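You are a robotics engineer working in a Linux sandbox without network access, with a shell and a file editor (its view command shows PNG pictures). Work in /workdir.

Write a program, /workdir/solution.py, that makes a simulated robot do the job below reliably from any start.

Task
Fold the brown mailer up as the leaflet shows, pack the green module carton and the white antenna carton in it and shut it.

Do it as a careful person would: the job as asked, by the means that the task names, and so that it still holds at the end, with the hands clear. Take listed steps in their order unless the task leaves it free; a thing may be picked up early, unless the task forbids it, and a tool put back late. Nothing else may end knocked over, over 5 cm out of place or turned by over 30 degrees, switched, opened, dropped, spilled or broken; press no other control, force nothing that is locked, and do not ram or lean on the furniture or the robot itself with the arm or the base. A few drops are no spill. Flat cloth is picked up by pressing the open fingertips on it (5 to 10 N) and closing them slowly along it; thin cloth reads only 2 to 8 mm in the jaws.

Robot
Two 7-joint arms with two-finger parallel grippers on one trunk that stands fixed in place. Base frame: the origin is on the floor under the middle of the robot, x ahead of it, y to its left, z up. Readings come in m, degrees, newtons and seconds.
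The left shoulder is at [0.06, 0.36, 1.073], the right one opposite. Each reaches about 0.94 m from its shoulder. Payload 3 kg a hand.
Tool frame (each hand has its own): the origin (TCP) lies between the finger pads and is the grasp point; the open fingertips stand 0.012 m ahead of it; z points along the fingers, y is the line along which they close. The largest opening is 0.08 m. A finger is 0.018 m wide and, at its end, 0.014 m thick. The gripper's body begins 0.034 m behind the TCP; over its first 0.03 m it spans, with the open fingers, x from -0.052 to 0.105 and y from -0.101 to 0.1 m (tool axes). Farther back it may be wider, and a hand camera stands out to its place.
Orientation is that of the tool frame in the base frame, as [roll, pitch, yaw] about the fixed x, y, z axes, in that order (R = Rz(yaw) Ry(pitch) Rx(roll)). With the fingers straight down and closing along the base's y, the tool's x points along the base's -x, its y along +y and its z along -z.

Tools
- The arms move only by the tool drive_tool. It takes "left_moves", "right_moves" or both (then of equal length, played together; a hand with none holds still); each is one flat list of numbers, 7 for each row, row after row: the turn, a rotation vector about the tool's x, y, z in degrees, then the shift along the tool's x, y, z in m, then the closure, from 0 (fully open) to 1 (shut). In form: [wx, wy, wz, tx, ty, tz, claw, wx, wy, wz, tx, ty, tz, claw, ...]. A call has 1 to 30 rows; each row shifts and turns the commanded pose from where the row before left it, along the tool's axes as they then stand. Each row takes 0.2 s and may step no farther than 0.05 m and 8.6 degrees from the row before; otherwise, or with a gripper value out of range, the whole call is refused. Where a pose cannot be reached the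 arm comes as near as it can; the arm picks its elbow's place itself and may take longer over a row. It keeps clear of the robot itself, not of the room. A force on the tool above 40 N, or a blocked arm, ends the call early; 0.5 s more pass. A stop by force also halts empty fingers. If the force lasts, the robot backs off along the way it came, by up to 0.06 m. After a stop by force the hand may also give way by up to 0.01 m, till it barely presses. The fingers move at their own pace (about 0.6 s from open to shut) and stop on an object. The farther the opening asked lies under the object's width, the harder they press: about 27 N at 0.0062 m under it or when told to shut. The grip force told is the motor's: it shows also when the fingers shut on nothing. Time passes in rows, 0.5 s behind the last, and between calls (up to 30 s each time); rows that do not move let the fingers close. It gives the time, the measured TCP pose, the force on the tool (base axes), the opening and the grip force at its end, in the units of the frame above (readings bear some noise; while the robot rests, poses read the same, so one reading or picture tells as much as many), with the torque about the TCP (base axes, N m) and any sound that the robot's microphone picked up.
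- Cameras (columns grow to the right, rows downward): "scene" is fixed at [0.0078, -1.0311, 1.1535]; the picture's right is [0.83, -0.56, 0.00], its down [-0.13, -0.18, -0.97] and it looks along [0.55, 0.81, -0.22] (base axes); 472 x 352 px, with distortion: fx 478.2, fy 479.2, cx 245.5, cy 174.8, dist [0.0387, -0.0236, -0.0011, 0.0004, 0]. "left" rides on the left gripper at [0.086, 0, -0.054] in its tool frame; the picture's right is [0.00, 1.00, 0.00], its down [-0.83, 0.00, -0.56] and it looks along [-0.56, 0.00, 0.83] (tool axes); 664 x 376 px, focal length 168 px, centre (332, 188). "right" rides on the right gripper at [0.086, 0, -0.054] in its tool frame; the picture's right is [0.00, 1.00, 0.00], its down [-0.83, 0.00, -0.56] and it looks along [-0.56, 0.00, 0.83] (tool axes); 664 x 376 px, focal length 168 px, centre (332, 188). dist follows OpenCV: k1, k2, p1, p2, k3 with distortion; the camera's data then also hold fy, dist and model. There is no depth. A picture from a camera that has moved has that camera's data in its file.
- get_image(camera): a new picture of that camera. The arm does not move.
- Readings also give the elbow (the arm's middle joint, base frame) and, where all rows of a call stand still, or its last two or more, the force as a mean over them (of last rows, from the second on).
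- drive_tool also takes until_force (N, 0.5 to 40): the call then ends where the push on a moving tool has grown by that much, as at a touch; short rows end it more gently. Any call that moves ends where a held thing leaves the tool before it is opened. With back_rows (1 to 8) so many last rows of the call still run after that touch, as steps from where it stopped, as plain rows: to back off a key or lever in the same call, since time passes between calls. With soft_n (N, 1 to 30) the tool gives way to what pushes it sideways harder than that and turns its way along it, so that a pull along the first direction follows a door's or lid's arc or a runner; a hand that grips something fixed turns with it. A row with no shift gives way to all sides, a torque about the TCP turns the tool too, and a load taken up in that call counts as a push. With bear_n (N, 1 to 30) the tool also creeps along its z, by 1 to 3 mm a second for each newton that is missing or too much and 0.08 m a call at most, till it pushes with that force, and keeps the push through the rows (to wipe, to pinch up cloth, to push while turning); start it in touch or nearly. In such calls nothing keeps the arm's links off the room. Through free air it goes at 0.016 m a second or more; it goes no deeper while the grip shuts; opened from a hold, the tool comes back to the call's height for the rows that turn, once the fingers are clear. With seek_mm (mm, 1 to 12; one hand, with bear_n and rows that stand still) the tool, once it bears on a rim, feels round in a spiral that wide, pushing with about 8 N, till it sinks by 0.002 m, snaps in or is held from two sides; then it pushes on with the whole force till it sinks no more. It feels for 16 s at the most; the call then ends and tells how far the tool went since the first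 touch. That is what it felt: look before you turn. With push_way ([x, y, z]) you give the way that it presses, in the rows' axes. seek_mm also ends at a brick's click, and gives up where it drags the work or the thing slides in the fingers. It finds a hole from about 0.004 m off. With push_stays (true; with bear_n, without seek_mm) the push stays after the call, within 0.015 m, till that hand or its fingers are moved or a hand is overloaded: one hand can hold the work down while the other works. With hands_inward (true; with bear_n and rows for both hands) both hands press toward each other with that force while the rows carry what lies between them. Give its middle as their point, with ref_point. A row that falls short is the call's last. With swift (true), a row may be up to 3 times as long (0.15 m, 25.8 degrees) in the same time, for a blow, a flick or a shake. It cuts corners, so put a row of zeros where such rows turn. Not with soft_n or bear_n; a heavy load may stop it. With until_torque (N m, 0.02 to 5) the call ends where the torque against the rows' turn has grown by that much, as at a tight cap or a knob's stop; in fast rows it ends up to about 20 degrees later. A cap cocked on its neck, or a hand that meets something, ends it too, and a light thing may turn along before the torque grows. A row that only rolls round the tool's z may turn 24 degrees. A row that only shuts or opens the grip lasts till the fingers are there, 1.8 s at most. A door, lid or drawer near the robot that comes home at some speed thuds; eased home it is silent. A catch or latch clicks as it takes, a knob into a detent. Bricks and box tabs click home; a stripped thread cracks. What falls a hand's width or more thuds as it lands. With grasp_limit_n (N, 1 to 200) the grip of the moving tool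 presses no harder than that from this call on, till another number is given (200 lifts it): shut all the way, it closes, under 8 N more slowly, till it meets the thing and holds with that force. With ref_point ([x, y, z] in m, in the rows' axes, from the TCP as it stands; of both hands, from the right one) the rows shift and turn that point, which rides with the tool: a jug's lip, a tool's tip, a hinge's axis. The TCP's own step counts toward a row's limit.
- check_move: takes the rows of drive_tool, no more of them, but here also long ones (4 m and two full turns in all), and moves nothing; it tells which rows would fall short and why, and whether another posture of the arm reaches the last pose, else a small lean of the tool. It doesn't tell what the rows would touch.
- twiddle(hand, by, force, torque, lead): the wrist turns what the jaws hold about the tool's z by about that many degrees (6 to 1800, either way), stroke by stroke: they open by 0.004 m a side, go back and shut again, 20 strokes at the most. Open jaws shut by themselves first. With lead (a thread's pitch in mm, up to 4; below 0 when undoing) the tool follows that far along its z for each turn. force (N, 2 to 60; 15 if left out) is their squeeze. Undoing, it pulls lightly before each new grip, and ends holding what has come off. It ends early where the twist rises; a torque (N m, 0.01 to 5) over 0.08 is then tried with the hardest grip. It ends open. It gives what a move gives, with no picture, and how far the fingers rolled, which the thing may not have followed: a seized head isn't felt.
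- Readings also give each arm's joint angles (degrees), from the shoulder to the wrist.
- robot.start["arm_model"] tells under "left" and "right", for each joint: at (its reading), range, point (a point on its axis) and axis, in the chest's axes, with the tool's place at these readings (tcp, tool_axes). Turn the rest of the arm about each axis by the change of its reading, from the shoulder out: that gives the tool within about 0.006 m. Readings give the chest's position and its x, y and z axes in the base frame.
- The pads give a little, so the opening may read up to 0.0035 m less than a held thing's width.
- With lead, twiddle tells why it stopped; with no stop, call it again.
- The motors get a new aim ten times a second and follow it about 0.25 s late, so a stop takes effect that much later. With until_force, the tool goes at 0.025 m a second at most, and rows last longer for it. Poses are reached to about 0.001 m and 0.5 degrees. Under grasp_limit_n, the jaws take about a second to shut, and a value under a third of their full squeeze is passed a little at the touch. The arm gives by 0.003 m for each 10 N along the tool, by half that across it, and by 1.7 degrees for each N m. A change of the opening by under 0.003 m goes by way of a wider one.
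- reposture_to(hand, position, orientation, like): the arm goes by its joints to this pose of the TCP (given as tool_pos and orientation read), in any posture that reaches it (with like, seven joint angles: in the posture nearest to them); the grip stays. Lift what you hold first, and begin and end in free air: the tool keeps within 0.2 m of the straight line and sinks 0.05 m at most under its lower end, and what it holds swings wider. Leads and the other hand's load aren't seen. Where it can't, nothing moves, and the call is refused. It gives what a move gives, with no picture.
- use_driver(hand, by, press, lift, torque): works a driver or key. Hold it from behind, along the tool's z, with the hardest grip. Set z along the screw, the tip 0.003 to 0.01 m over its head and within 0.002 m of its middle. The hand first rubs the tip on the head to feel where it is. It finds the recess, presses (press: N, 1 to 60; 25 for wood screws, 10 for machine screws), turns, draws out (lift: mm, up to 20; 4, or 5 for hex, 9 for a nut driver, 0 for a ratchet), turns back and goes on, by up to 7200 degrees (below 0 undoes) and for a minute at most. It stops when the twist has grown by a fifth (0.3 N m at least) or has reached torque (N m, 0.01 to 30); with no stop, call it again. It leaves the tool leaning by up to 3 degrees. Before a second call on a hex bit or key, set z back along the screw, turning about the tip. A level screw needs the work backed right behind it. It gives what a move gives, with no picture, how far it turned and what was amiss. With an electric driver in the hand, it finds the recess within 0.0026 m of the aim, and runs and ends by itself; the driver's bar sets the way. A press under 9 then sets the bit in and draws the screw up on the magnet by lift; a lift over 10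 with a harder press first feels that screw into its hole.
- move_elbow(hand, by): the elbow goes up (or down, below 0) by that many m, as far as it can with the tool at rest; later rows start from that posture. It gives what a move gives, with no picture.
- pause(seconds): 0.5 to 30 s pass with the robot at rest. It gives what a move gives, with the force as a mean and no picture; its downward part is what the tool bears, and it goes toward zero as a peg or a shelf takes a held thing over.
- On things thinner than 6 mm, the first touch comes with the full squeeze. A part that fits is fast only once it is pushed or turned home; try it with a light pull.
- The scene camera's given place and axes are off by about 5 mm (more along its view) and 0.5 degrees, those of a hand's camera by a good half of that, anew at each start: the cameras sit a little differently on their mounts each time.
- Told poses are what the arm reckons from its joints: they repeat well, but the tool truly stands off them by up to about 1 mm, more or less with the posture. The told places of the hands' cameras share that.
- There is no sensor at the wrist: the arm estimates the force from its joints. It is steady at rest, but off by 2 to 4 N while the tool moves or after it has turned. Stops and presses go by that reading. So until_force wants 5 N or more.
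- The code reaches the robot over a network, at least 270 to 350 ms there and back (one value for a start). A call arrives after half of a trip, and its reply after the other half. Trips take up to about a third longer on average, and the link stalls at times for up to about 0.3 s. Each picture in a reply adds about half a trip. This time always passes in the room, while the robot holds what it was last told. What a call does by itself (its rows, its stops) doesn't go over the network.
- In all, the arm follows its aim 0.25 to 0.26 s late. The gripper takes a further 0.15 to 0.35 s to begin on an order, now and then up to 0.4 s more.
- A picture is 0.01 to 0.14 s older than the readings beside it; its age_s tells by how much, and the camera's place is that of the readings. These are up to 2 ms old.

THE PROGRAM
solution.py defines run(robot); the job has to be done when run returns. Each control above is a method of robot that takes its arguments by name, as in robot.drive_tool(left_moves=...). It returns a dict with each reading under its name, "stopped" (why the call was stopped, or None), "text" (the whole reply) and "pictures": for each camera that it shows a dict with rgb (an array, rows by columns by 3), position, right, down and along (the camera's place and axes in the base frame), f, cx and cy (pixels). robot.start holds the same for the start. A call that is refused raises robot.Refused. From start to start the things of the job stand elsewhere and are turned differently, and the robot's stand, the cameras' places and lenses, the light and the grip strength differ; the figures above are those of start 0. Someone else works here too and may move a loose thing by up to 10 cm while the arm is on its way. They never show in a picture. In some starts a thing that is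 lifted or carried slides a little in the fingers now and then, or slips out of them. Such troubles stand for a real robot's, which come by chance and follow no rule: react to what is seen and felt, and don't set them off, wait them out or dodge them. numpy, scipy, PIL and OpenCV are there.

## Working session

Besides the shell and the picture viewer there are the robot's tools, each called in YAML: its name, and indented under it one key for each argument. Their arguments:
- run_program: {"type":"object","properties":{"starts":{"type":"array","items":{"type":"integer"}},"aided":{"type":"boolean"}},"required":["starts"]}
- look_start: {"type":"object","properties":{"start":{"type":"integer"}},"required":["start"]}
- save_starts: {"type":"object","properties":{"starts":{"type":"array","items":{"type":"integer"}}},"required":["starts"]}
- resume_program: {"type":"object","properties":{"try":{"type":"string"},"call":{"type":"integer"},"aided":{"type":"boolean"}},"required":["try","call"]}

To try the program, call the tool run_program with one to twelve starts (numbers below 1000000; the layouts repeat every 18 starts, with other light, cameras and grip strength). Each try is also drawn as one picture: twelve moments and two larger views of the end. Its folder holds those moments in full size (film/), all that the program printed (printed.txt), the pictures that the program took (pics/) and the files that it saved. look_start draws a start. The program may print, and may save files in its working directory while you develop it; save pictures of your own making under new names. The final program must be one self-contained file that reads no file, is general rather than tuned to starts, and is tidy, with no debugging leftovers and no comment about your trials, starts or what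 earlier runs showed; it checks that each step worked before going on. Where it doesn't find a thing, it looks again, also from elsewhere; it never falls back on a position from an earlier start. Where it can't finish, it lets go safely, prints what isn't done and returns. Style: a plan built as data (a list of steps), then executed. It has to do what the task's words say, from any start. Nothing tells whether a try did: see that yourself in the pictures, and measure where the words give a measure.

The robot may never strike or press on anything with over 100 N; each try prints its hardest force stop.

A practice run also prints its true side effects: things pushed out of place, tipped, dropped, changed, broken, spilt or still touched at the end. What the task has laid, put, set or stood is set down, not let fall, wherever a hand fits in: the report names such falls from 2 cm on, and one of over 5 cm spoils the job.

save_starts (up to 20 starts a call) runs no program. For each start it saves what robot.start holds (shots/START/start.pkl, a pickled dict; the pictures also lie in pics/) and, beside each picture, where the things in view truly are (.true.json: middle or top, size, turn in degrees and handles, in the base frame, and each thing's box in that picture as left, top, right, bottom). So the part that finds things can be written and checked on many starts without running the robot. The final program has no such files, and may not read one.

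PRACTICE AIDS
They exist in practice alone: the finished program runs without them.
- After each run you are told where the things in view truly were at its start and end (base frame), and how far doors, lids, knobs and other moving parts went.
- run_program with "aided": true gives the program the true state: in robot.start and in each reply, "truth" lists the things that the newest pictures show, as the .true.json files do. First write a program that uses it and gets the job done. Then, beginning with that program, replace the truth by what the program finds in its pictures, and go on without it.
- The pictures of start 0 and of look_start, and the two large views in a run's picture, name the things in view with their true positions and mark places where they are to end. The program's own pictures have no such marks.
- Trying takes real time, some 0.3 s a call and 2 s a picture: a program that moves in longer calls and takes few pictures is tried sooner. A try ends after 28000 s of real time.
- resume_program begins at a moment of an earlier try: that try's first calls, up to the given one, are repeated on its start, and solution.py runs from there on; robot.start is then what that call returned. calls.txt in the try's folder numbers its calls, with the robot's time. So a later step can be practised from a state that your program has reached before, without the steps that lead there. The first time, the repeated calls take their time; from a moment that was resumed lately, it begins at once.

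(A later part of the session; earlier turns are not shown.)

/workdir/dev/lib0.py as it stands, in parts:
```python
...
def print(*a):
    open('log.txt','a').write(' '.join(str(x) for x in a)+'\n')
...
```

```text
truly, at the end (base frame, m): blue test plug middle [0.609, 0.405, 0.746], turned 90.0 degrees; blue test plug middle [0.609, 0.445, 0.746], turned 90.0 degrees; brown mailer right wall top middle [0.468, -0.113, 0.805], turned to 89.9 degrees (shut 90.0, open 0.0); grey test plug middle [0.609, 0.465, 0.746], turned 90.0 degrees; brown mailer right outer wall middle [0.468, -0.117, 0.773], turned to 89.6 degrees (shut 90.0, open 0.0); brown mailer right inner wall middle [0.468, -0.109, 0.774], turned to 89.4 degrees (shut 90.0, open 0.0); brown mailer left wall top middle [0.469, 0.077, 0.805], turned to 88.5 degrees (shut 90.0, open 0.0); grey test plug middle [0.609, 0.505, 0.746], turned 90.0 degrees; blue test lead middle [0.73, 0.425, 0.743]; brown mailer left outer wall middle [0.469, 0.081, 0.773], turned to 89.6 degrees (shut 90.0, open 0.0); black test plug middle [0.609, 0.525, 0.746], turned 90.0 degrees; brown mailer left inner wall middle [0.469, 0.073, 0.774], turned to 90.8 degrees (shut 90.0, open 0.0); grey test lead middle [0.73, 0.485, 0.743]; black test plug middle [0.609, 0.565, 0.746], turned 90.0 degrees; brown mailer lid middle [0.469, -0.018, 0.803], turned to 90.6 degrees (shut 90.0, open 0.0); brown mailer back wall middle [0.529, -0.018, 0.773], turned to 91.1 degrees (shut 90.0, open 0.0)
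truly, parts that move: brown mailer right front ear turns from 90 (shut) to 0 (open) degrees: -0 at the start, -51 to 172 on the way, 89.5 at the end; brown mailer right wall top turns from 90 (shut) to 0 (open) degrees: 0 at the start, -0.6 to 99.2 on the way, 89.9 at the end; brown mailer right outer wall turns from 90 (shut) to 0 (open) degrees: 0 at the start, -0.5 to 90.4 on the way, 89.6 at the end; brown mailer right inner wall turns from 90 (shut) to 0 (open) degrees: 0 at the start, 0 to 107.8 on the way, 89.4 at the end; brown mailer left lid wing turns from 90 (shut) to 0 (open) degrees: 0 at the start, -1.5 to 171.1 on the way, 97.3 at the end; brown mailer left back ear turns from 90 (shut) to 0 (open) degrees: 0 at the start, -42.7 to 171.7 on the way, 89.9 at the end; brown mailer front wall turns from 90 (shut) to 0 (open) degrees: 0 at the start, 0 to 154.1 on the way, 89.2 at the end; brown mailer right back ear turns from 90 (shut) to 0 (open) degrees: 0 at the start, -42.7 to 172 on the way, 89.5 at the end
The mailer is folded, packed and shut.

start 5046: the program ran to its end; ended at 1069 s after 474 calls; force stops 0; side effects: none; picture: runs/102_start5046/film.png
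truly, at the start (base frame, m): brown mailer middle [0.65, -0.063, 0.741], turned 161.0 degrees; green module carton middle [0.745, 0.304, 0.749], turned 111.0 degrees; brown mailer inside top [0.648, -0.067, 0.743], turned 161.0 degrees; white antenna carton middle [0.714, -0.39, 0.749], turned 102.0 degrees; brown mailer lid middle [0.59, -0.238, 0.741], turned to 0.0 degrees (shut 90.0, open 0.0); brown mailer tuck flap middle [0.561, -0.32, 0.741], turned to -0.0 degrees (shut 90.0, open 0.0); brown mailer right lid wing middle [0.485, -0.203, 0.741], turned to 0.0 degrees (shut 90.0, open 0.0); brown mailer back wall middle [0.619, -0.151, 0.741], turned to -0.0 degrees (shut 90.0, open 0.0); brown mailer left lid wing middle [0.694, -0.274, 0.741], turned to 0.0 degrees (shut 90.0, open 0.0); brown mailer right back ear middle [0.504, -0.11, 0.741], turned to 0.0 degrees (shut 90.0, open 0.0); brown mailer left back ear middle [0.736, -0.19, 0.741], turned to 0.0 degrees (shut 90.0, open 0.0); brown mailer right front ear middle [0.564, 0.063, 0.741], turned to -0.0 degrees (shut 90.0, open 0.0); brown mailer right inner wall middle [0.461, 0.002, 0.741], turned to 0.0 degrees (shut 90.0, open 0.0); brown mailer right wall top middle [0.494, -0.009, 0.741], turned to 0.0 degrees (shut 90.0, open 0.0); brown mailer right outer wall middle [0.527, -0.021, 0.741], turned to 0.0 degrees (shut 90.0, open 0.0); brown mailer left outer wall middle [0.773, -0.105, 0.741], turned to 0.0 degrees (shut 90.0, open 0.0)
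truly, at the end (base frame, m): brown mailer left wall top middle [0.471, 0.115, 0.805], turned to 89.8 degrees (shut 90.0, open 0.0); blue test plug middle [0.709, 0.405, 0.746], turned 90.0 degrees; brown mailer left outer wall middle [0.471, 0.118, 0.773], turned to 89.6 degrees (shut 90.0, open 0.0); brown mailer left inner wall middle [0.472, 0.111, 0.774], turned to 89.5 degrees (shut 90.0, open 0.0); brown mailer right wall top middle [0.484, -0.075, 0.805], turned to 89.5 degrees (shut 90.0, open 0.0); blue test plug middle [0.709, 0.445, 0.746], turned 90.0 degrees; brown mailer right outer wall middle [0.484, -0.078, 0.773], turned to 89.6 degrees (shut 90.0, open 0.0); grey test plug middle [0.709, 0.465, 0.746], turned 90.0 degrees; brown mailer right inner wall middle [0.483, -0.071, 0.774], turned to 89.8 degrees (shut 90.0, open 0.0); grey test plug middle [0.709, 0.505, 0.746], turned 90.0 degrees; brown mailer back wall middle [0.538, 0.024, 0.773], turned to 91.2 degrees (shut 90.0, open 0.0); brown mailer lid middle [0.478, 0.02, 0.802], turned to 91.0 degrees (shut 90.0, open 0.0); black test plug middle [0.709, 0.525, 0.746], turned 90.0 degrees; red test plug middle [0.709, -0.55, 0.746], turned 90.0 degrees; blue test lead middle [0.83, 0.425, 0.743]; black test plug middle [0.709, 0.565, 0.746], turned 90.0 degrees
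truly, parts that move: brown mailer lid turns from 90 (shut) to 0 (open) degrees: 0 at the start, -3.4 to 91 on the way, 91 at the end; brown mailer tuck flap turns from 90 (shut) to 0 (open) degrees: -0 at the start, -0.9 to 113.1 on the way, 88.6 at the end; brown mailer right lid wing turns from 90 (shut) to 0 (open) degrees: 0 at the start, -1.5 to 169.4 on the way, 96.9 at the end; brown mailer back wall turns from 90 (shut) to 0 (open) degrees: -0 at the start, -0.5 to 151 on the way, 91.2 at the end; brown mailer left lid wing turns from 90 (shut) to 0 (open) degrees: 0 at the start, -1.5 to 172 on the way, 97.6 at the end; brown mailer right back ear turns from 90 (shut) to 0 (open) degrees: 0 at the start, -40.3 to 172 on the way, 89.6 at the end; brown mailer left back ear turns from 90 (shut) to 0 (open) degrees: 0 at the start, -40.3 to 171.9 on the way, 89.6 at the end; brown mailer right front ear turns from 90 (shut) to 0 (open) degrees: -0 at the start, -36.2 to 172 on the way, 89.5 at the end
The mailer is folded, packed and shut.

start 5047: the program ran to its end; ended at 1026 s after 470 calls; force stops 0; side effects: none; picture: runs/102_start5047/film.png
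truly, at the start (base frame, m): brown mailer middle [0.639, -0.016, 0.741], turned 59.0 degrees; green module carton middle [0.729, 0.291, 0.749], turned 126.0 degrees; brown mailer inside top [0.635, -0.014, 0.743], turned 59.0 degrees; white antenna carton middle [0.776, -0.305, 0.749], turned -127.0 degrees; brown mailer left inner wall middle [0.537, -0.187, 0.741], turned to 0.0 degrees (shut 90.0, open 0.0); brown mailer left wall top middle [0.555, -0.158, 0.741], turned to 0.0 degrees (shut 90.0, open 0.0); brown mailer left outer wall middle [0.572, -0.128, 0.741], turned to 0.0 degrees (shut 90.0, open 0.0); brown mailer left back ear middle [0.497, -0.075, 0.741], turned to 0.0 degrees (shut 90.0, open 0.0); brown mailer left front ear middle [0.655, -0.168, 0.741], turned to -0.0 degrees (shut 90.0, open 0.0); brown mailer right lid wing middle [0.535, 0.173, 0.741], turned to 0.0 degrees (shut 90.0, open 0.0); brown mailer lid middle [0.48, 0.078, 0.741], turned to 0.0 degrees (shut 90.0, open 0.0); brown mailer right back ear middle [0.622, 0.136, 0.741], turned to 0.0 degrees (shut 90.0, open 0.0); brown mailer left lid wing middle [0.423, -0.017, 0.741], turned to 0.0 degrees (shut 90.0, open 0.0); brown mailer tuck flap middle [0.404, 0.123, 0.741], turned to -0.0 degrees (shut 90.0, open 0.0); brown mailer back wall middle [0.558, 0.031, 0.741], turned to -0.0 degrees (shut 90.0, open 0.0); brown mailer front wall middle [0.718, -0.063, 0.741], turned to 0.0 degrees (shut 90.0, open 0.0)
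truly, at the end (base frame, m): brown mailer right wall top middle [0.47, -0.118, 0.805], turned to 89.5 degrees (shut 90.0, open 0.0); brown mailer right outer wall middle [0.47, -0.121, 0.773], turned to 89.6 degrees (shut 90.0, open 0.0); blue test plug middle [0.709, 0.405, 0.746], turned 90.0 degrees; blue test plug middle [0.709, 0.445, 0.746], turned 90.0 degrees; brown mailer left wall top middle [0.467, 0.072, 0.805], turned to 89.6 degrees (shut 90.0, open 0.0); brown mailer left outer wall middle [0.467, 0.076, 0.773], turned to 89.6 degrees (shut 90.0, open 0.0); brown mailer left inner wall middle [0.467, 0.069, 0.774], turned to 89.7 degrees (shut 90.0, open 0.0); brown mailer lid middle [0.469, -0.023, 0.802], turned to 91.1 degrees (shut 90.0, open 0.0); brown mailer back wall middle [0.529, -0.022, 0.773], turned to 91.1 degrees (shut 90.0, open 0.0); red test plug middle [0.709, -0.55, 0.746], turned 90.0 degrees; blue test lead middle [0.83, 0.425, 0.743]; brown mailer front wall middle [0.407, -0.024, 0.773], turned to 89.2 degrees (shut 90.0, open 0.0); red test plug middle [0.709, -0.59, 0.746], turned 90.0 degrees; grey test lead middle [0.83, 0.485, 0.743]; yellow test plug middle [0.709, -0.61, 0.746], turned 90.0 degrees; red test lead middle [0.831, -0.57, 0.743]
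truly, parts that move: brown mailer left inner wall turns from 90 (shut) to 0 (open) degrees: 0 at the start, 0 to 109.6 on the way, 89.7 at the end; brown mailer left wall top turns from 90 (shut) to 0 (open) degrees: 0 at the start, -0.5 to 90.7 on the way, 89.6 at the end; brown mailer left outer wall turns from 90 (shut) to 0 (open) degrees: 0 at the start, -3.8 to 90.4 on the way, 89.6 at the end; brown mailer left back ear turns from 90 (shut) to 0 (open) degrees: 0 at the start, -44.5 to 172 on the way, 90 at the end; brown mailer left front ear turns from 90 (shut) to 0 (open) degrees: -0 at the start, -52.1 to 172 on the way, 89.5 at the end; brown mailer right lid wing turns from 90 (shut) to 0 (open) degrees: 0 at the start, -1.5 to 172 on the way, 95.7 at the end; brown mailer lid turns from 90 (shut) to 0 (open) degrees: 0 at the start, -1.7 to 91.1 on the way, 91.1 at the end; brown mailer right back ear turns from 90 (shut) to 0 (open) degrees: 0 at the start, -44.5 to 172 on the way, 89.5 at the end
The mailer is folded, packed and shut.

start 5048: the program ran to its end; ended at 1083 s after 484 calls; force stops 1, the hardest at 40 N; side effects: none; picture: runs/102_start5048/film.png
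truly, at the start (base frame, m): brown mailer middle [0.656, -0.017, 0.741], turned 48.0 degrees; green module carton middle [0.647, 0.475, 0.749], turned -102.0 degrees; brown mailer inside top [0.653, -0.014, 0.743], turned 48.0 degrees; white antenna carton middle [0.67, -0.291, 0.749], turned -129.0 degrees; brown mailer left inner wall middle [0.523, -0.165, 0.741], turned to 0.0 degrees (shut 90.0, open 0.0); brown mailer left wall top middle [0.546, -0.139, 0.741], turned to 0.0 degrees (shut 90.0, open 0.0); brown mailer left outer wall middle [0.57, -0.113, 0.741], turned to 0.0 degrees (shut 90.0, open 0.0); brown mailer left front ear middle [0.643, -0.169, 0.741], turned to -0.0 degrees (shut 90.0, open 0.0); brown mailer left back ear middle [0.506, -0.046, 0.741], turned to 0.0 degrees (shut 90.0, open 0.0); brown mailer tuck flap middle [0.454, 0.165, 0.741], turned to -0.0 degrees (shut 90.0, open 0.0); brown mailer right lid wing middle [0.592, 0.189, 0.741], turned to 0.0 degrees (shut 90.0, open 0.0); brown mailer lid middle [0.519, 0.107, 0.741], turned to 0.0 degrees (shut 90.0, open 0.0); red test plug middle [0.659, -0.4, 0.746], turned 90.0 degrees; brown mailer front wall middle [0.725, -0.078, 0.741], turned to 0.0 degrees (shut 90.0, open 0.0); brown mailer right back ear middle [0.67, 0.136, 0.741], turned to 0.0 degrees (shut 90.0, open 0.0); red test plug middle [0.659, -0.44, 0.746], turned 90.0 degrees
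truly, at the end (base frame, m): brown mailer middle [0.472, -0.026, 0.741], turned -90.0 degrees; red test plug middle [0.659, -0.4, 0.746], turned 90.0 degrees; brown mailer right wall top middle [0.473, -0.121, 0.805], turned to 90.2 degrees (shut 90.0, open 0.0); red test plug middle [0.659, -0.44, 0.746], turned 90.0 degrees; brown mailer right outer wall middle [0.473, -0.124, 0.773], turned to 89.6 degrees (shut 90.0, open 0.0); brown mailer right inner wall middle [0.472, -0.117, 0.773], turned to 89.2 degrees (shut 90.0, open 0.0); brown mailer left wall top middle [0.472, 0.07, 0.805], turned to 90.3 degrees (shut 90.0, open 0.0); brown mailer left outer wall middle [0.472, 0.073, 0.773], turned to 89.6 degrees (shut 90.0, open 0.0); brown mailer left inner wall middle [0.472, 0.066, 0.773], turned to 89.0 degrees (shut 90.0, open 0.0); red test lead middle [0.781, -0.42, 0.743]; brown mailer lid middle [0.472, -0.026, 0.802], turned to 91.0 degrees (shut 90.0, open 0.0); brown mailer back wall middle [0.533, -0.025, 0.773], turned to 91.2 degrees (shut 90.0, open 0.0); blue test plug middle [0.659, 0.555, 0.746], turned 90.0 degrees; yellow test lead middle [0.781, -0.48, 0.743]; brown mailer front wall middle [0.41, -0.026, 0.773], turned to 89.1 degrees (shut 90.0, open 0.0); blue test plug middle [0.659, 0.595, 0.746], turned 90.0 degrees
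truly, parts that move: brown mailer left inner wall turns from 90 (shut) to 0 (open) degrees: 0 at the start, 0 to 108.4 on the way, 89 at the end; brown mailer left wall top turns from 90 (shut) to 0 (open) degrees: 0 at the start, -0.5 to 91.4 on the way, 90.3 at the end; brown mailer left outer wall turns from 90 (shut) to 0 (open) degrees: 0 at the start, -3.4 to 90.4 on the way, 89.6 at the end; brown mailer left front ear turns from 90 (shut) to 0 (open) degrees: -0 at the start, -52 to 172 on the way, 89.5 at the end; brown mailer left back ear turns from 90 (shut) to 0 (open) degrees: 0 at the start, -41.1 to 172 on the way, 90 at the end; brown mailer tuck flap turns from 90 (shut) to 0 (open) degrees: -0 at the start, -0.5 to 112.9 on the way, 88.6 at the end; brown mailer right lid wing turns from 90 (shut) to 0 (open) degrees: 0 at the start, -1.5 to 170.8 on the way, 98 at the end; brown mailer lid turns from 90 (shut) to 0 (open) degrees: 0 at the start, -1.4 to 91 on the way, 91 at the end
The mailer is folded, packed and shut.

start 5049: the program ran to its end; ended at 1065 s after 495 calls; force stops 0; side effects: none; picture: runs/102_start5049/film.png
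truly, at the start (base frame, m): brown mailer middle [0.63, -0.004, 0.741], turned 91.0 degrees; green module carton middle [0.492, 0.286, 0.749], turned -90.0 degrees; brown mailer inside top [0.626, -0.004, 0.743], turned 91.0 degrees; white antenna carton middle [0.707, -0.391, 0.749], turned 34.0 degrees; brown mailer left inner wall middle [0.635, -0.203, 0.741], turned to 0.0 degrees (shut 90.0, open 0.0); brown mailer left wall top middle [0.634, -0.169, 0.741], turned to 0.0 degrees (shut 90.0, open 0.0); brown mailer right inner wall middle [0.625, 0.195, 0.741], turned to 0.0 degrees (shut 90.0, open 0.0); brown mailer left outer wall middle [0.633, -0.134, 0.741], turned to 0.0 degrees (shut 90.0, open 0.0); brown mailer right wall top middle [0.626, 0.161, 0.741], turned to 0.0 degrees (shut 90.0, open 0.0); brown mailer left front ear middle [0.724, -0.124, 0.741], turned to -0.0 degrees (shut 90.0, open 0.0); brown mailer right outer wall middle [0.627, 0.126, 0.741], turned to 0.0 degrees (shut 90.0, open 0.0); brown mailer left back ear middle [0.541, -0.128, 0.741], turned to 0.0 degrees (shut 90.0, open 0.0); blue test plug middle [0.609, 0.405, 0.746], turned 90.0 degrees; brown mailer right back ear middle [0.535, 0.116, 0.741], turned to 0.0 degrees (shut 90.0, open 0.0); brown mailer right front ear middle [0.718, 0.121, 0.741], turned to -0.0 degrees (shut 90.0, open 0.0); blue test plug middle [0.609, 0.445, 0.746], turned 90.0 degrees
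truly, at the end (base frame, m): blue test plug middle [0.609, 0.405, 0.746], turned 90.0 degrees; blue test plug middle [0.609, 0.445, 0.746], turned 90.0 degrees; brown mailer left wall top middle [0.473, 0.114, 0.805], turned to 89.6 degrees (shut 90.0, open 0.0); grey test plug middle [0.609, 0.465, 0.746], turned 90.0 degrees; brown mailer left outer wall middle [0.473, 0.118, 0.773], turned to 89.6 degrees (shut 90.0, open 0.0); brown mailer left inner wall middle [0.473, 0.11, 0.774], turned to 89.8 degrees (shut 90.0, open 0.0); brown mailer right wall top middle [0.468, -0.076, 0.805], turned to 89.1 degrees (shut 90.0, open 0.0); grey test plug middle [0.609, 0.505, 0.746], turned 90.0 degrees; blue test lead middle [0.73, 0.425, 0.743]; brown mailer right outer wall middle [0.468, -0.079, 0.773], turned to 89.6 degrees (shut 90.0, open 0.0); black test plug middle [0.609, 0.525, 0.746], turned 90.0 degrees; brown mailer right inner wall middle [0.468, -0.072, 0.774], turned to 90.3 degrees (shut 90.0, open 0.0); red test plug middle [0.609, -0.55, 0.746], turned 90.0 degrees; grey test lead middle [0.73, 0.485, 0.743]; black test plug middle [0.609, 0.565, 0.746], turned 90.0 degrees; brown mailer lid middle [0.471, 0.019, 0.802], turned to 91.0 degrees (shut 90.0, open 0.0)
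truly, parts that move: brown mailer left inner wall turns from 90 (shut) to 0 (open) degrees: 0 at the start, 0 to 108.2 on the way, 89.8 at the end; brown mailer left wall top turns from 90 (shut) to 0 (open) degrees: 0 at the start, -0.5 to 90.6 on the way, 89.6 at the end; brown mailer right inner wall turns from 90 (shut) to 0 (open) degrees: 0 at the start, 0 to 110.5 on the way, 90.3 at the end; brown mailer left outer wall turns from 90 (shut) to 0 (open) degrees: 0 at the start, -3.6 to 90.4 on the way, 89.6 at the end; brown mailer right wall top turns from 90 (shut) to 0 (open) degrees: 0 at the start, -0.5 to 90 on the way, 89.1 at the end; brown mailer left front ear turns from 90 (shut) to 0 (open) degrees: -0 at the start, -45.4 to 172 on the way, 89.5 at the end; brown mailer right outer wall turns from 90 (shut) to 0 (open) degrees: 0 at the start, -0.5 to 90.4 on the way, 89.6 at the end; brown mailer left back ear turns from 90 (shut) to 0 (open) degrees: 0 at the start, -45.6 to 172 on the way, 89.5 at the end
The mailer is folded, packed and shut.

start 5050: the program ran to its end; ended at 1046 s after 467 calls; force stops 0; side effects: none; picture: runs/102_start5050/film.png
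truly, at the start (base frame, m): brown mailer middle [0.549, 0.049, 0.741], turned -82.0 degrees; green module carton middle [0.723, 0.378, 0.749], turned -56.0 degrees; brown mailer inside top [0.553, 0.049, 0.743], turned -82.0 degrees; white antenna carton middle [0.593, -0.333, 0.749], turned 87.0 degrees; brown mailer right inner wall middle [0.577, -0.149, 0.741], turned to 0.0 degrees (shut 90.0, open 0.0); brown mailer right wall top middle [0.572, -0.115, 0.741], turned to 0.0 degrees (shut 90.0, open 0.0); brown mailer left inner wall middle [0.522, 0.246, 0.741], turned to 0.0 degrees (shut 90.0, open 0.0); brown mailer right front ear middle [0.475, -0.085, 0.741], turned to -0.0 degrees (shut 90.0, open 0.0); brown mailer left wall top middle [0.527, 0.212, 0.741], turned to 0.0 degrees (shut 90.0, open 0.0); brown mailer right outer wall middle [0.567, -0.08, 0.741], turned to 0.0 degrees (shut 90.0, open 0.0); brown mailer left outer wall middle [0.532, 0.178, 0.741], turned to 0.0 degrees (shut 90.0, open 0.0); brown mailer left front ear middle [0.442, 0.157, 0.741], turned to -0.0 degrees (shut 90.0, open 0.0); brown mailer right back ear middle [0.657, -0.06, 0.741], turned to 0.0 degrees (shut 90.0, open 0.0); brown mailer left back ear middle [0.623, 0.183, 0.741], turned to 0.0 degrees (shut 90.0, open 0.0); brown mailer front wall middle [0.458, 0.036, 0.741], turned to 0.0 degrees (shut 90.0, open 0.0); blue test plug middle [0.659, 0.455, 0.746], turned 90.0 degrees
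truly, at the end (base frame, m): brown mailer left wall top middle [0.487, 0.099, 0.804], turned to 90.6 degrees (shut 90.0, open 0.0); blue test plug middle [0.659, 0.455, 0.746], turned 90.0 degrees; brown mailer right wall top middle [0.477, -0.091, 0.805], turned to 89.4 degrees (shut 90.0, open 0.0); brown mailer left outer wall middle [0.487, 0.103, 0.773], turned to 89.6 degrees (shut 90.0, open 0.0); brown mailer left inner wall middle [0.487, 0.096, 0.773], turned to 88.7 degrees (shut 90.0, open 0.0); brown mailer right outer wall middle [0.477, -0.094, 0.773], turned to 89.6 degrees (shut 90.0, open 0.0); blue test plug middle [0.659, 0.495, 0.746], turned 90.0 degrees; grey test plug middle [0.659, 0.515, 0.746], turned 90.0 degrees; grey test plug middle [0.659, 0.555, 0.746], turned 90.0 degrees; blue test lead middle [0.78, 0.475, 0.743]; brown mailer lid middle [0.482, 0.004, 0.802], turned to 91.1 degrees (shut 90.0, open 0.0); brown mailer back wall middle [0.543, 0.001, 0.773], turned to 91.1 degrees (shut 90.0, open 0.0); black test plug middle [0.659, 0.575, 0.746], turned 90.0 degrees; red test lead middle [0.781, -0.52, 0.743]; brown mailer front wall middle [0.42, 0.008, 0.773], turned to 89.2 degrees (shut 90.0, open 0.0); grey test lead middle [0.78, 0.535, 0.743]
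truly, parts that move: brown mailer right inner wall turns from 90 (shut) to 0 (open) degrees: 0 at the start, 0 to 108.6 on the way, 89.9 at the end; brown mailer right wall top turns from 90 (shut) to 0 (open) degrees: 0 at the start, -0.5 to 99.2 on the way, 89.4 at the end; brown mailer left inner wall turns from 90 (shut) to 0 (open) degrees: 0 at the start, 0 to 109.8 on the way, 88.7 at the end; brown mailer right front ear turns from 90 (shut) to 0 (open) degrees: -0 at the start, -48.3 to 172 on the way, 89.5 at the end; brown mailer left wall top turns from 90 (shut) to 0 (open) degrees: 0 at the start, -0.5 to 91.3 on the way, 90.6 at the end; brown mailer right outer wall turns from 90 (shut) to 0 (open) degrees: 0 at the start, -0.2 to 90.4 on the way, 89.6 at the end; brown mailer left outer wall turns from 90 (shut) to 0 (open) degrees: 0 at the start, -3.2 to 90.4 on the way, 89.6 at the end; brown mailer left front ear turns from 90 (shut) to 0 (open) degrees: -0 at the start, -48.3 to 172 on the way, 89.5 at the end
The mailer is folded, packed and shut.

start 5051: the program ran to its end; ended at 1092 s after 503 calls; force stops 1, the hardest at 40 N; side effects: none; picture: runs/102_start5051/film.png
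truly, at the start (base frame, m): brown mailer middle [0.557, 0.126, 0.741], turned -152.0 degrees; green module carton middle [0.462, 0.331, 0.749], turned 138.0 degrees; brown mailer inside top [0.559, 0.122, 0.743], turned -152.0 degrees; white antenna carton middle [0.419, -0.148, 0.749], turned -172.0 degrees; brown mailer right back ear middle [0.491, -0.012, 0.741], turned to 0.0 degrees (shut 90.0, open 0.0); brown mailer front wall middle [0.514, 0.208, 0.741], turned to 0.0 degrees (shut 90.0, open 0.0); brown mailer right lid wing middle [0.546, -0.09, 0.741], turned to 0.0 degrees (shut 90.0, open 0.0); brown mailer right front ear middle [0.406, 0.15, 0.741], turned to -0.0 degrees (shut 90.0, open 0.0); brown mailer right wall top middle [0.411, 0.049, 0.741], turned to 0.0 degrees (shut 90.0, open 0.0); brown mailer right outer wall middle [0.442, 0.065, 0.741], turned to 0.0 degrees (shut 90.0, open 0.0); brown mailer right inner wall middle [0.381, 0.033, 0.741], turned to 0.0 degrees (shut 90.0, open 0.0); brown mailer left front ear middle [0.623, 0.264, 0.741], turned to -0.0 degrees (shut 90.0, open 0.0); brown mailer back wall middle [0.6, 0.043, 0.741], turned to -0.0 degrees (shut 90.0, open 0.0); brown mailer lid middle [0.643, -0.037, 0.741], turned to 0.0 degrees (shut 90.0, open 0.0); brown mailer tuck flap middle [0.684, -0.115, 0.741], turned to -0.0 degrees (shut 90.0, open 0.0); brown mailer left outer wall middle [0.672, 0.186, 0.741], turned to 0.0 degrees (shut 90.0, open 0.0)
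truly, at the end (base frame, m): brown mailer left wall top middle [0.47, 0.113, 0.805], turned to 90.1 degrees (shut 90.0, open 0.0); brown mailer left outer wall middle [0.47, 0.117, 0.773], turned to 89.6 degrees (shut 90.0, open 0.0); brown mailer left inner wall middle [0.47, 0.109, 0.773], turned to 89.2 degrees (shut 90.0, open 0.0); blue test plug middle [0.609, 0.505, 0.746], turned 90.0 degrees; brown mailer right wall top middle [0.467, -0.077, 0.804], turned to 90.6 degrees (shut 90.0, open 0.0); brown mailer right outer wall middle [0.466, -0.08, 0.773], turned to 89.6 degrees (shut 90.0, open 0.0); brown mailer right inner wall middle [0.467, -0.073, 0.773], turned to 88.8 degrees (shut 90.0, open 0.0); red test lead middle [0.731, -0.47, 0.743]; blue test plug middle [0.609, 0.545, 0.746], turned 90.0 degrees; grey test plug middle [0.609, 0.565, 0.746], turned 90.0 degrees; brown mailer lid middle [0.468, 0.018, 0.802], turned to 91.0 degrees (shut 90.0, open 0.0); brown mailer back wall middle [0.529, 0.017, 0.773], turned to 91.2 degrees (shut 90.0, open 0.0); blue test lead middle [0.73, 0.525, 0.743]; yellow test lead middle [0.731, -0.53, 0.743]; grey test plug middle [0.609, 0.605, 0.746], turned 90.0 degrees; brown mailer front wall middle [0.406, 0.019, 0.773], turned to 89.2 degrees (shut 90.0, open 0.0)
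truly, parts that move: brown mailer right back ear turns from 90 (shut) to 0 (open) degrees: 0 at the start, -42.9 to 172 on the way, 89.5 at the end; brown mailer front wall turns from 90 (shut) to 0 (open) degrees: 0 at the start, 0 to 153.3 on the way, 89.2 at the end; brown mailer right lid wing turns from 90 (shut) to 0 (open) degrees: 0 at the start, -1.5 to 171.6 on the way, 97.1 at the end; brown mailer right front ear turns from 90 (shut) to 0 (open) degrees: -0 at the start, -48 to 172 on the way, 89.5 at the end; brown mailer right wall top turns from 90 (shut) to 0 (open) degrees: 0 at the start, -0.5 to 91.6 on the way, 90.6 at the end; brown mailer right outer wall turns from 90 (shut) to 0 (open) degrees: 0 at the start, -0.4 to 90.5 on the way, 89.6 at the end; brown mailer right inner wall turns from 90 (shut) to 0 (open) degrees: 0 at the start, 0 to 100.6 on the way, 88.8 at the end; brown mailer left front ear turns from 90 (shut) to 0 (open) degrees: -0 at the start, -48 to 172 on the way, 89.5 at the end
The mailer is folded, packed and shut.
```

```bash
cd /workdir && cat dev/fin.py && python3 dev/fin.py 102; for s in 5042 5048 5051; do echo == $s; ls runs/102_start$s; grep -n -i "force\b.*above\|stopped\|40 N" runs/102_start$s/calls.txt | grep -vi "grown\|until" | cut -c1-260 | head; done; head -5 runs/102_start5042/calls.txt | cut -c1-300
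```

```text
import sys,glob,json,numpy as np
from PIL import Image,ImageDraw
R=sorted(glob.glob('/workdir/runs/%s*'%sys.argv[1])); M=Image.new('RGB',(3*520,220*-(-len(R)//3)))
for k,r in enumerate(R):
    fs=sorted(glob.glob(r+'/pics/*.png'),key=lambda f:int(f.split('/')[-1].split('_')[0]))
    ins=[fs[-1]]+[f for f in fs if 'left' in f and (lambda p:abs(p[1])<.13 and p[0]<.4)(json.load(open(f[:-4]+'.json'))['position'])]; ins=ins[-1]
    end=[f for f in fs if 'scene' in f][-1]
    x,y=k%3*520,k//3*220
    M.paste(Image.open(ins).crop((130,90,410,320)).resize((268,220)),(x,y)); M.paste(Image.open(end).crop((120,170,250,285)).resize((250,220),Image.LANCZOS),(x+268,y))
    ImageDraw.Draw(M).text((x+3,y+3),r.split('_')[-1],fill='yellow')
M.save('/workdir/pics/fin.png')
== 5042
calls.txt
film
film.png
pics
printed.txt
solution.py
== 5048
calls.txt
film
film.png
pics
printed.txt
solution.py
== 5051
calls.txt
film
film.png
pics
printed.txt
solution.py
1 1.2 s pause
2 5.3 s drive_tool
3 8.2 s drive_tool
4 8.5 s get_image
5 9.1 s get_image
```

View /workdir/pics/fin.png

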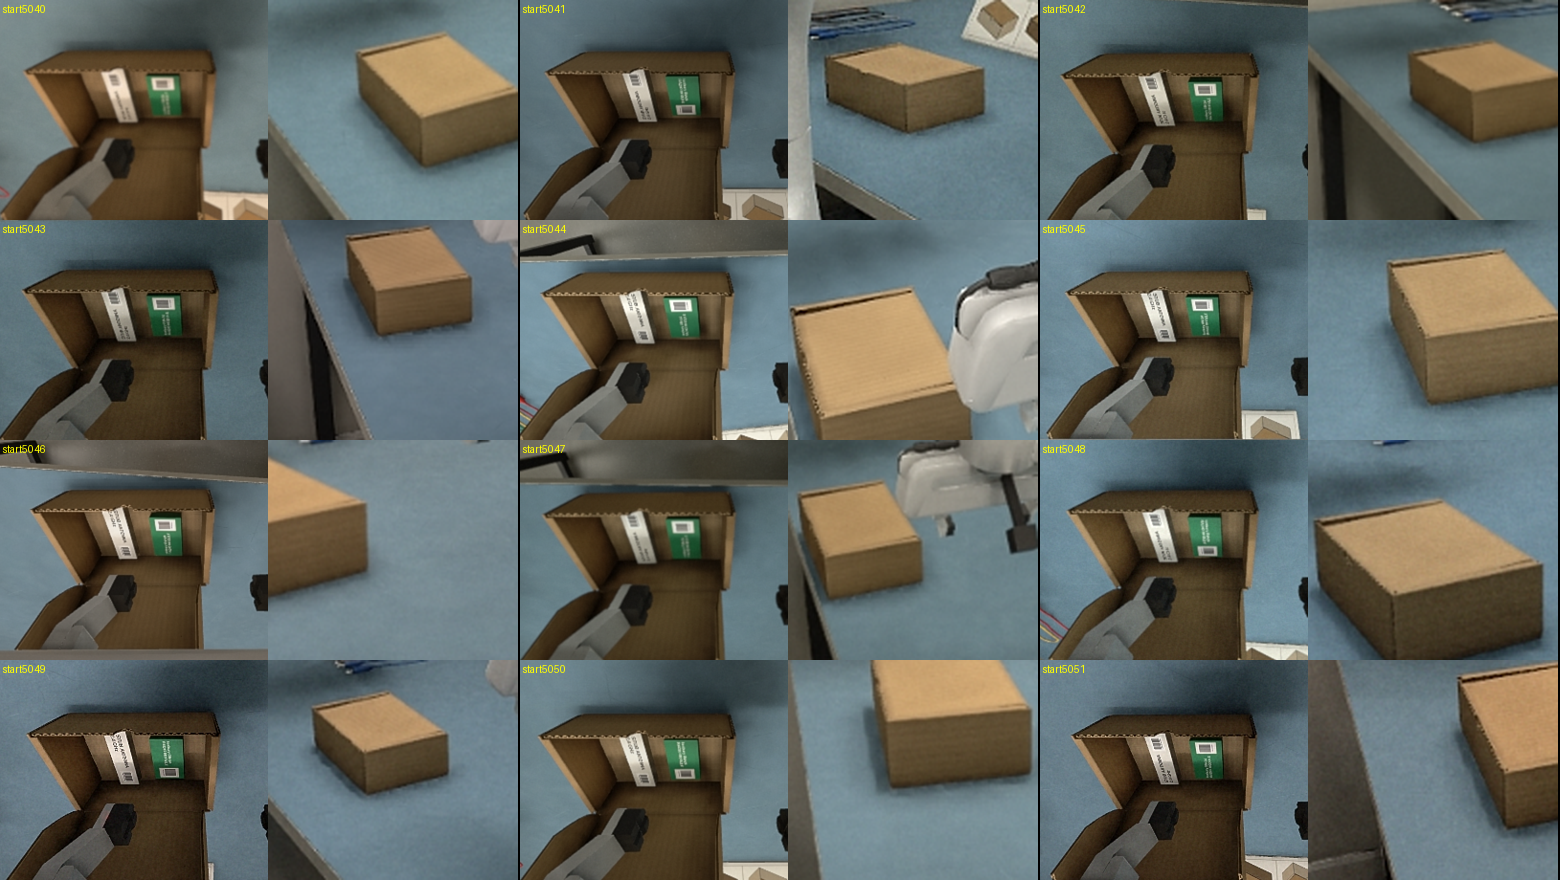

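```bash
cd /workdir && for s in 5042 5048 5051; do echo == $s; awk '{ $1="";$2="";$3=""; print }' runs/102_start$s/calls.txt | cut -c1-90 | sed 's/[0-9]\+/N/g' | sort | uniq -c | sort -rn | head -8; cat runs/102_start$s/printed.txt | tail -3; done
python3 - <<'E'
from PIL import Image
import glob
ims=[Image.open(f'/workdir/runs/102_start{s}/film.png') for s in (5046,5051)]
print([i.size for i in ims]); print(sorted(glob.glob('/workdir/runs/102_start5046/film/*')))
E
```

```text
== 5042
    351    drive_tool
    118    get_image
     10    pause
      9    reposture_to
Trouble in 'pack the green module carton': stopped in row 8 (left hand): the held thing left the tool; the commanded pose is now the measured one
The mailer is folded, packed and shut.
== 5048
    339    drive_tool
    122    get_image
     13    reposture_to
     10    pause
The mailer is folded, packed and shut.
== 5051
    364    drive_tool
    118    get_image
     11    reposture_to
     10    pause
The mailer is folded, packed and shut.
[(1280, 1000), (1280, 1000)]
['/workdir/runs/102_start5046/film/00_0s.png', '/workdir/runs/102_start5046/film/01_61s.png', '/workdir/runs/102_start5046/film/02_130s.png', '/workdir/runs/102_start5046/film/03_198s.png', '/workdir/runs/102_start5046/film/04_372s.png', '/workdir/runs/102_start5046/film/05_495s.png', '/workdir/runs/102_start5046/film/06_609s.png', '/workdir/runs/102_start5046/film/07_714s.png', '/workdir/runs/102_start5046/film/08_914s.png', '/workdir/runs/102_start5046/film/09_977s.png', '/workdir/runs/102_start5046/film/10_1042s.png', '/workdir/runs/102_start5046/film/11_1069s.png']
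```

View /workdir/runs/102_start5046/film.png

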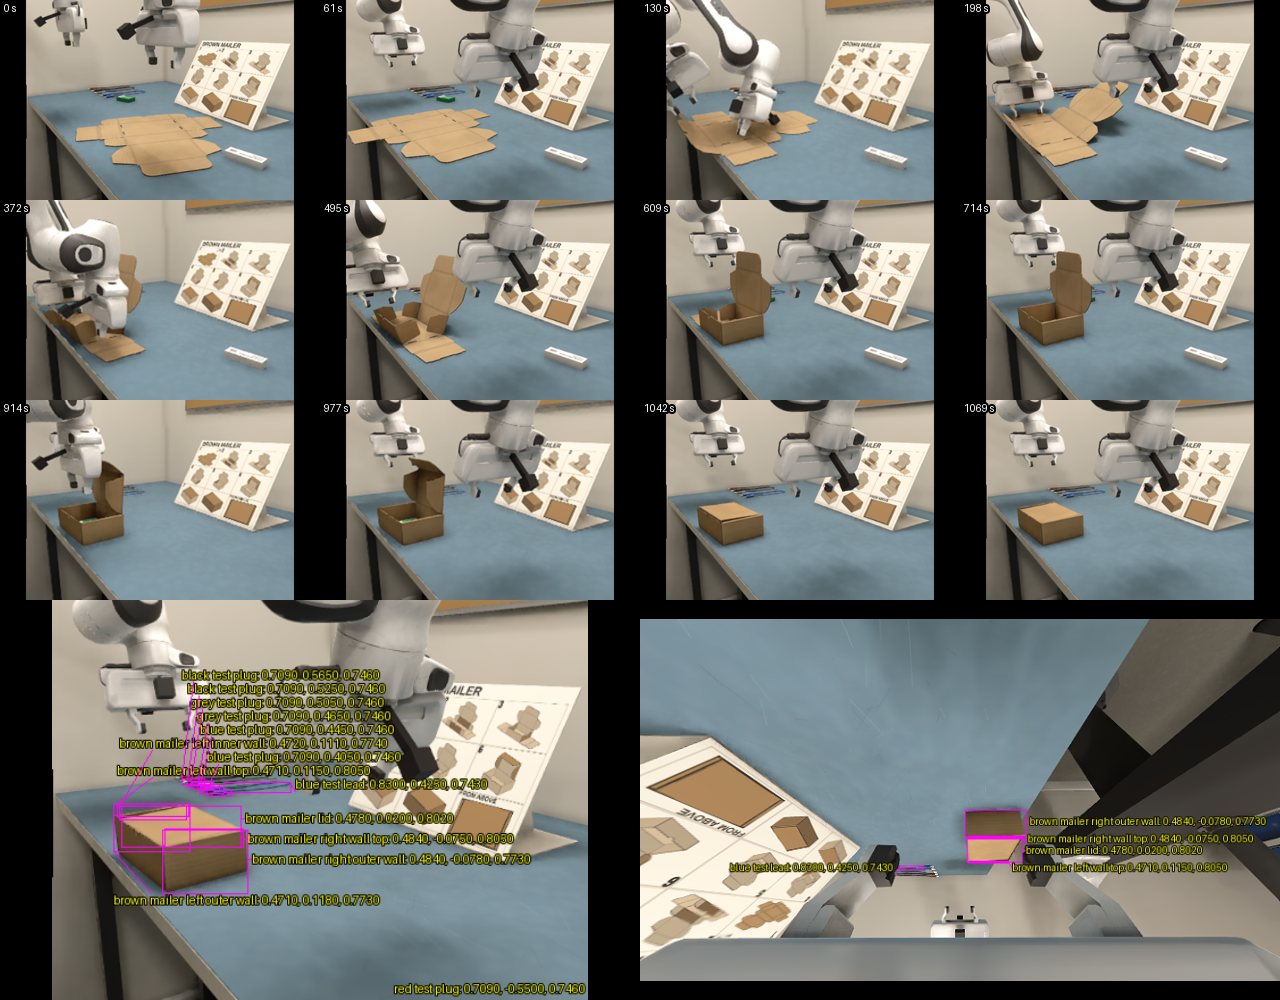

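View /workdir/runs/102_start5051/film.png

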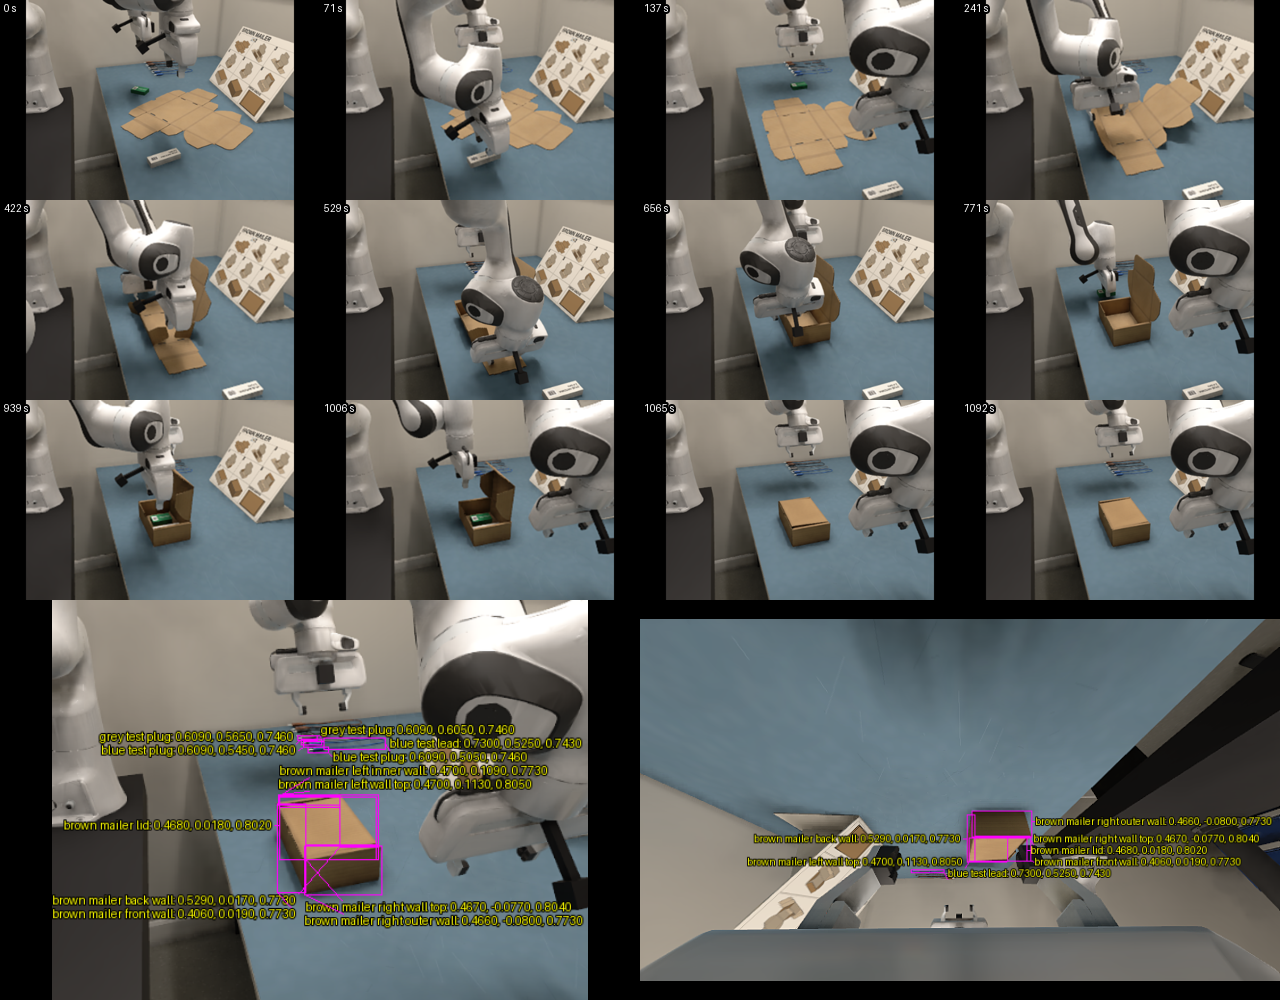

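```bash
cd /workdir && cmp solution.py runs/102_start5051/solution.py && echo same-as-run; grep -n "^import\|^from" solution.py; echo ---; grep -n -i "open(\|\.save(\|imwrite\|imread\|pickle\|truth\|debug\|trial\|start [0-9]\|earlier\|TODO\|print(" solution.py; echo ---; grep -n "stopped\|except " solution.py; python3 -m pyflakes solution.py 2>&1 | head; sed -n '/^PLAN\|^def plan\|^class Step\|^Step/,$p' solution.py | tail -90
```

```text
same-as-run
9:import re
10:from collections import namedtuple
11:from contextlib import suppress
13:import cv2
14:import numpy as np
15:from scipy import ndimage, optimize, spatial
16:from scipy.spatial.transform import Rotation
---
1446:            print(f"Trouble in drawing back: {trouble}")
1460:            print(f"Trouble in '{step.name}': {trouble}")
1466:        print("Not done: " + "; ".join(step.name for step in PLAN[index:]))
1468:        print("The mailer is folded, packed and shut.")
---
156:        if self.reading["stopped"]:
157:            reasons.append(self.reading["stopped"])
163:        stop = re.search(r"stopped in row (\d+) \((\w+) hand\): the (force|held thing left)", reasons[0])
167:        stopped = RIGHT if stop[2] == HANDS[RIGHT] else LEFT
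168:        if stop[3] == "force" and stopped not in paths:
169:            wanted[stopped] = 0.75 * wanted[stopped] + 0.25 * self.aim[stopped]
170:        elif stop[3] == "force" or self.felt(stopped)[6] < 1:
981:        except Trouble:
1445:        except (Trouble, job.robot.Refused) as trouble:
1459:        except (Trouble, robot.Refused) as trouble:
python3.13: No module named pyflakes
Step = namedtuple("Step", "name action arguments panels back", defaults=((), (), 0))

PLAN = [
    Step("find the things", Job.survey),
    Step("make room", Job.clear_room),
    Step("lay the blank square", Job.square_up, back=1),
    Step("keep the room clear", Job.clear_room),
    Step("raise the front wall", Job.raise_front, (), ["front"], back=3),
    Step("raise the back wall", Job.raise_back, (), ["back", "front"], back=1),
    Step("fold the back wall", Job.fold_back_wall, (), ["back"]),
    Step("fold the front wall", Job.fold_front_wall, (), ["front"]),
    Step("fold the right back ear", Job.fold_back_ear, [RIGHT], ["back", ("back ear", RIGHT)]),
    Step("fold the right front ear", Job.fold_front_ear, [RIGHT], ["front", ("front ear", RIGHT)]),
    Step("fold the left back ear", Job.fold_back_ear, [LEFT], ["back", ("back ear", LEFT)]),
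    Step("fold the left front ear", Job.fold_front_ear, [LEFT], ["front", ("front ear", LEFT)]),
    Step("keep the room clear", Job.clear_room),
    Step("lift the right side wall", Job.lift_side, [RIGHT], [("outer", RIGHT)]),
    Step("set the back wall upright", Job.straighten_back, [RIGHT], ["back"]),
    Step("lock the right side wall", Job.lock_side, [RIGHT], [("outer", RIGHT), ("ridge", RIGHT)], back=2),
    Step("lift the left side wall", Job.lift_side, [LEFT], [("outer", LEFT)]),
    Step("lock the left side wall", Job.lock_side, [LEFT], [("outer", LEFT), ("ridge", LEFT)], back=1),
    Step("pack the green module carton", Job.pack, ["green"]),
    Step("pack the white antenna carton", Job.pack, ["white"]),
    Step("fold the tuck flap", Job.fold_tuck, [RIGHT], ["tuck"]),
    Step("fold the right wing", Job.fold_wing, [RIGHT], [("wing", RIGHT)]),
    Step("fold the left wing", Job.fold_wing, [LEFT], [("wing", LEFT)]),
    Step("shut the lid", Job.shut_lid, (), ["lid", "tuck"]),
    Step("press the lid home", Job.press_lid, (), ["lid", "tuck"], back=1),
]
ATTEMPTS = 5


def draw_back(job, panels):
    """Get the hands clear after trouble; tells whether the work can go on."""
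    for attempt in range(5):
        if attempt == 4:
            job.withdraw()
        try:
            job.recover(panels, holder_first=attempt % 2 == 1)
            return True
        except (Trouble, job.robot.Refused) as trouble:
            print(f"Trouble in drawing back: {trouble}")
    return False


def run(robot):
    job = Job(robot)
    failures = [0] * len(PLAN)
    index = 0
    while index < len(PLAN) and max(failures) < ATTEMPTS:
        step = PLAN[index]
        try:
            step.action(job, *step.arguments)
            index += 1
        except (Trouble, robot.Refused) as trouble:
            print(f"Trouble in '{step.name}': {trouble}")
            failures[index] += 1
            index -= step.back
            if not draw_back(job, step.panels):
                break
    if index < len(PLAN):
        print("Not done: " + "; ".join(step.name for step in PLAN[index:]))
    else:
        print("The mailer is folded, packed and shut.")
```

```bash
cd /workdir && sed -n 148,178p solution.py; sed -n 966,992p solution.py
```

```text
    def drive(self, paths, patience=2):
        moves = {HANDS[hand] + "_moves": [float(x) for a, b in zip(ways, ways[1:]) for x in self.row(a, b)]
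                 for hand, ways in paths.items()}
        self.reading = self.robot.drive_tool(**moves)
        self.clicks += self.reading["text"].count("click")
        for hand, ways in paths.items():
            self.aim[hand] = ways[-1]
        reasons = [line for line in self.reading["text"].split("\n") if "out of reach" in line]
        if self.reading["stopped"]:
            reasons.append(self.reading["stopped"])
        if any(np.linalg.norm((self.felt(hand) - self.aim[hand])[:6]) > 14 for hand in paths):
            reasons.append("a hand was held back")
        if not reasons:
            return
        wanted, self.aim = self.aim, {hand: np.r_[self.felt(hand)[:6], self.aim[hand][6]] for hand in HANDS}
        stop = re.search(r"stopped in row (\d+) \((\w+) hand\): the (force|held thing left)", reasons[0])
        if not (stop and patience):
            raise Trouble(reasons[0])
        # The move goes on if card has merely shifted between the jaws, or a hand that only holds can ease off.
        stopped = RIGHT if stop[2] == HANDS[RIGHT] else LEFT
        if stop[3] == "force" and stopped not in paths:
            wanted[stopped] = 0.75 * wanted[stopped] + 0.25 * self.aim[stopped]
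        elif stop[3] == "force" or self.felt(stopped)[6] < 1:
            raise Trouble(reasons[0])
        rows = range(int(stop[1]), len(next(iter(paths.values()))))
        self.drive({hand: [self.aim[hand]] + [paths[hand][row] if hand in paths else wanted[hand] for row in rows]
                    for hand in HANDS}, patience - 1)

    def keep_pressing(self, hand):
        """Press again with a hand that is aimed into the card but has given way."""
        felt, aim = self.felt(hand), self.aim[hand]
        heading, before = wrap(self.box.heading), self.box.origin
        # The blank lags a few degrees behind the fingers.
        side, goal = (1, -np.clip(heading, -3.5, 3.5)) if abs(heading) < 100 else (-1, 86 * np.sign(heading))
        wide, loose = ({hand: mirrored(side * hand, (u, v, height, 90, 0, 0, 0)) for hand in HANDS}
                       for u, v in ((146, 139), (136, 137)))
        self.approach({hand: raised(wide[hand], 60) for hand in HANDS})
        if np.linalg.norm(self.box.origin - before) > 15:
            raise Trouble("the blank has been moved")
        self.go_both({hand: [raised(wide[hand], 16), raised(wide[hand], 5)] for hand in HANDS})
        for hand in HANDS:
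            self.arms.settle(hand)
        frames, arrived = self.slide_path(goal), True
        try:
            self.go_both({hand: [wide[hand], loose[hand]] for hand in HANDS}, 2)
            self.arms.move({hand: [frame.to_base(loose[hand]) for frame in frames] for hand in HANDS})
        except Trouble:
            arrived = False
        self.box = min(frames, key=lambda frame: sum(
            np.linalg.norm((frame.to_base(loose[hand]) - self.arms.aim[hand])[:3]) for hand in HANDS))
        self.go_both({hand: [raised(loose[hand], 1), raised(wide[hand], 12), raised(wide[hand], 40)]
                      for hand in HANDS}, 8)
        self.rest(LEFT, RIGHT)
        self.locate()
        return arrived

    def square_up(self):
        """Slide the blank to the work place; fingertips that catch on the table go higher the next time."""
```

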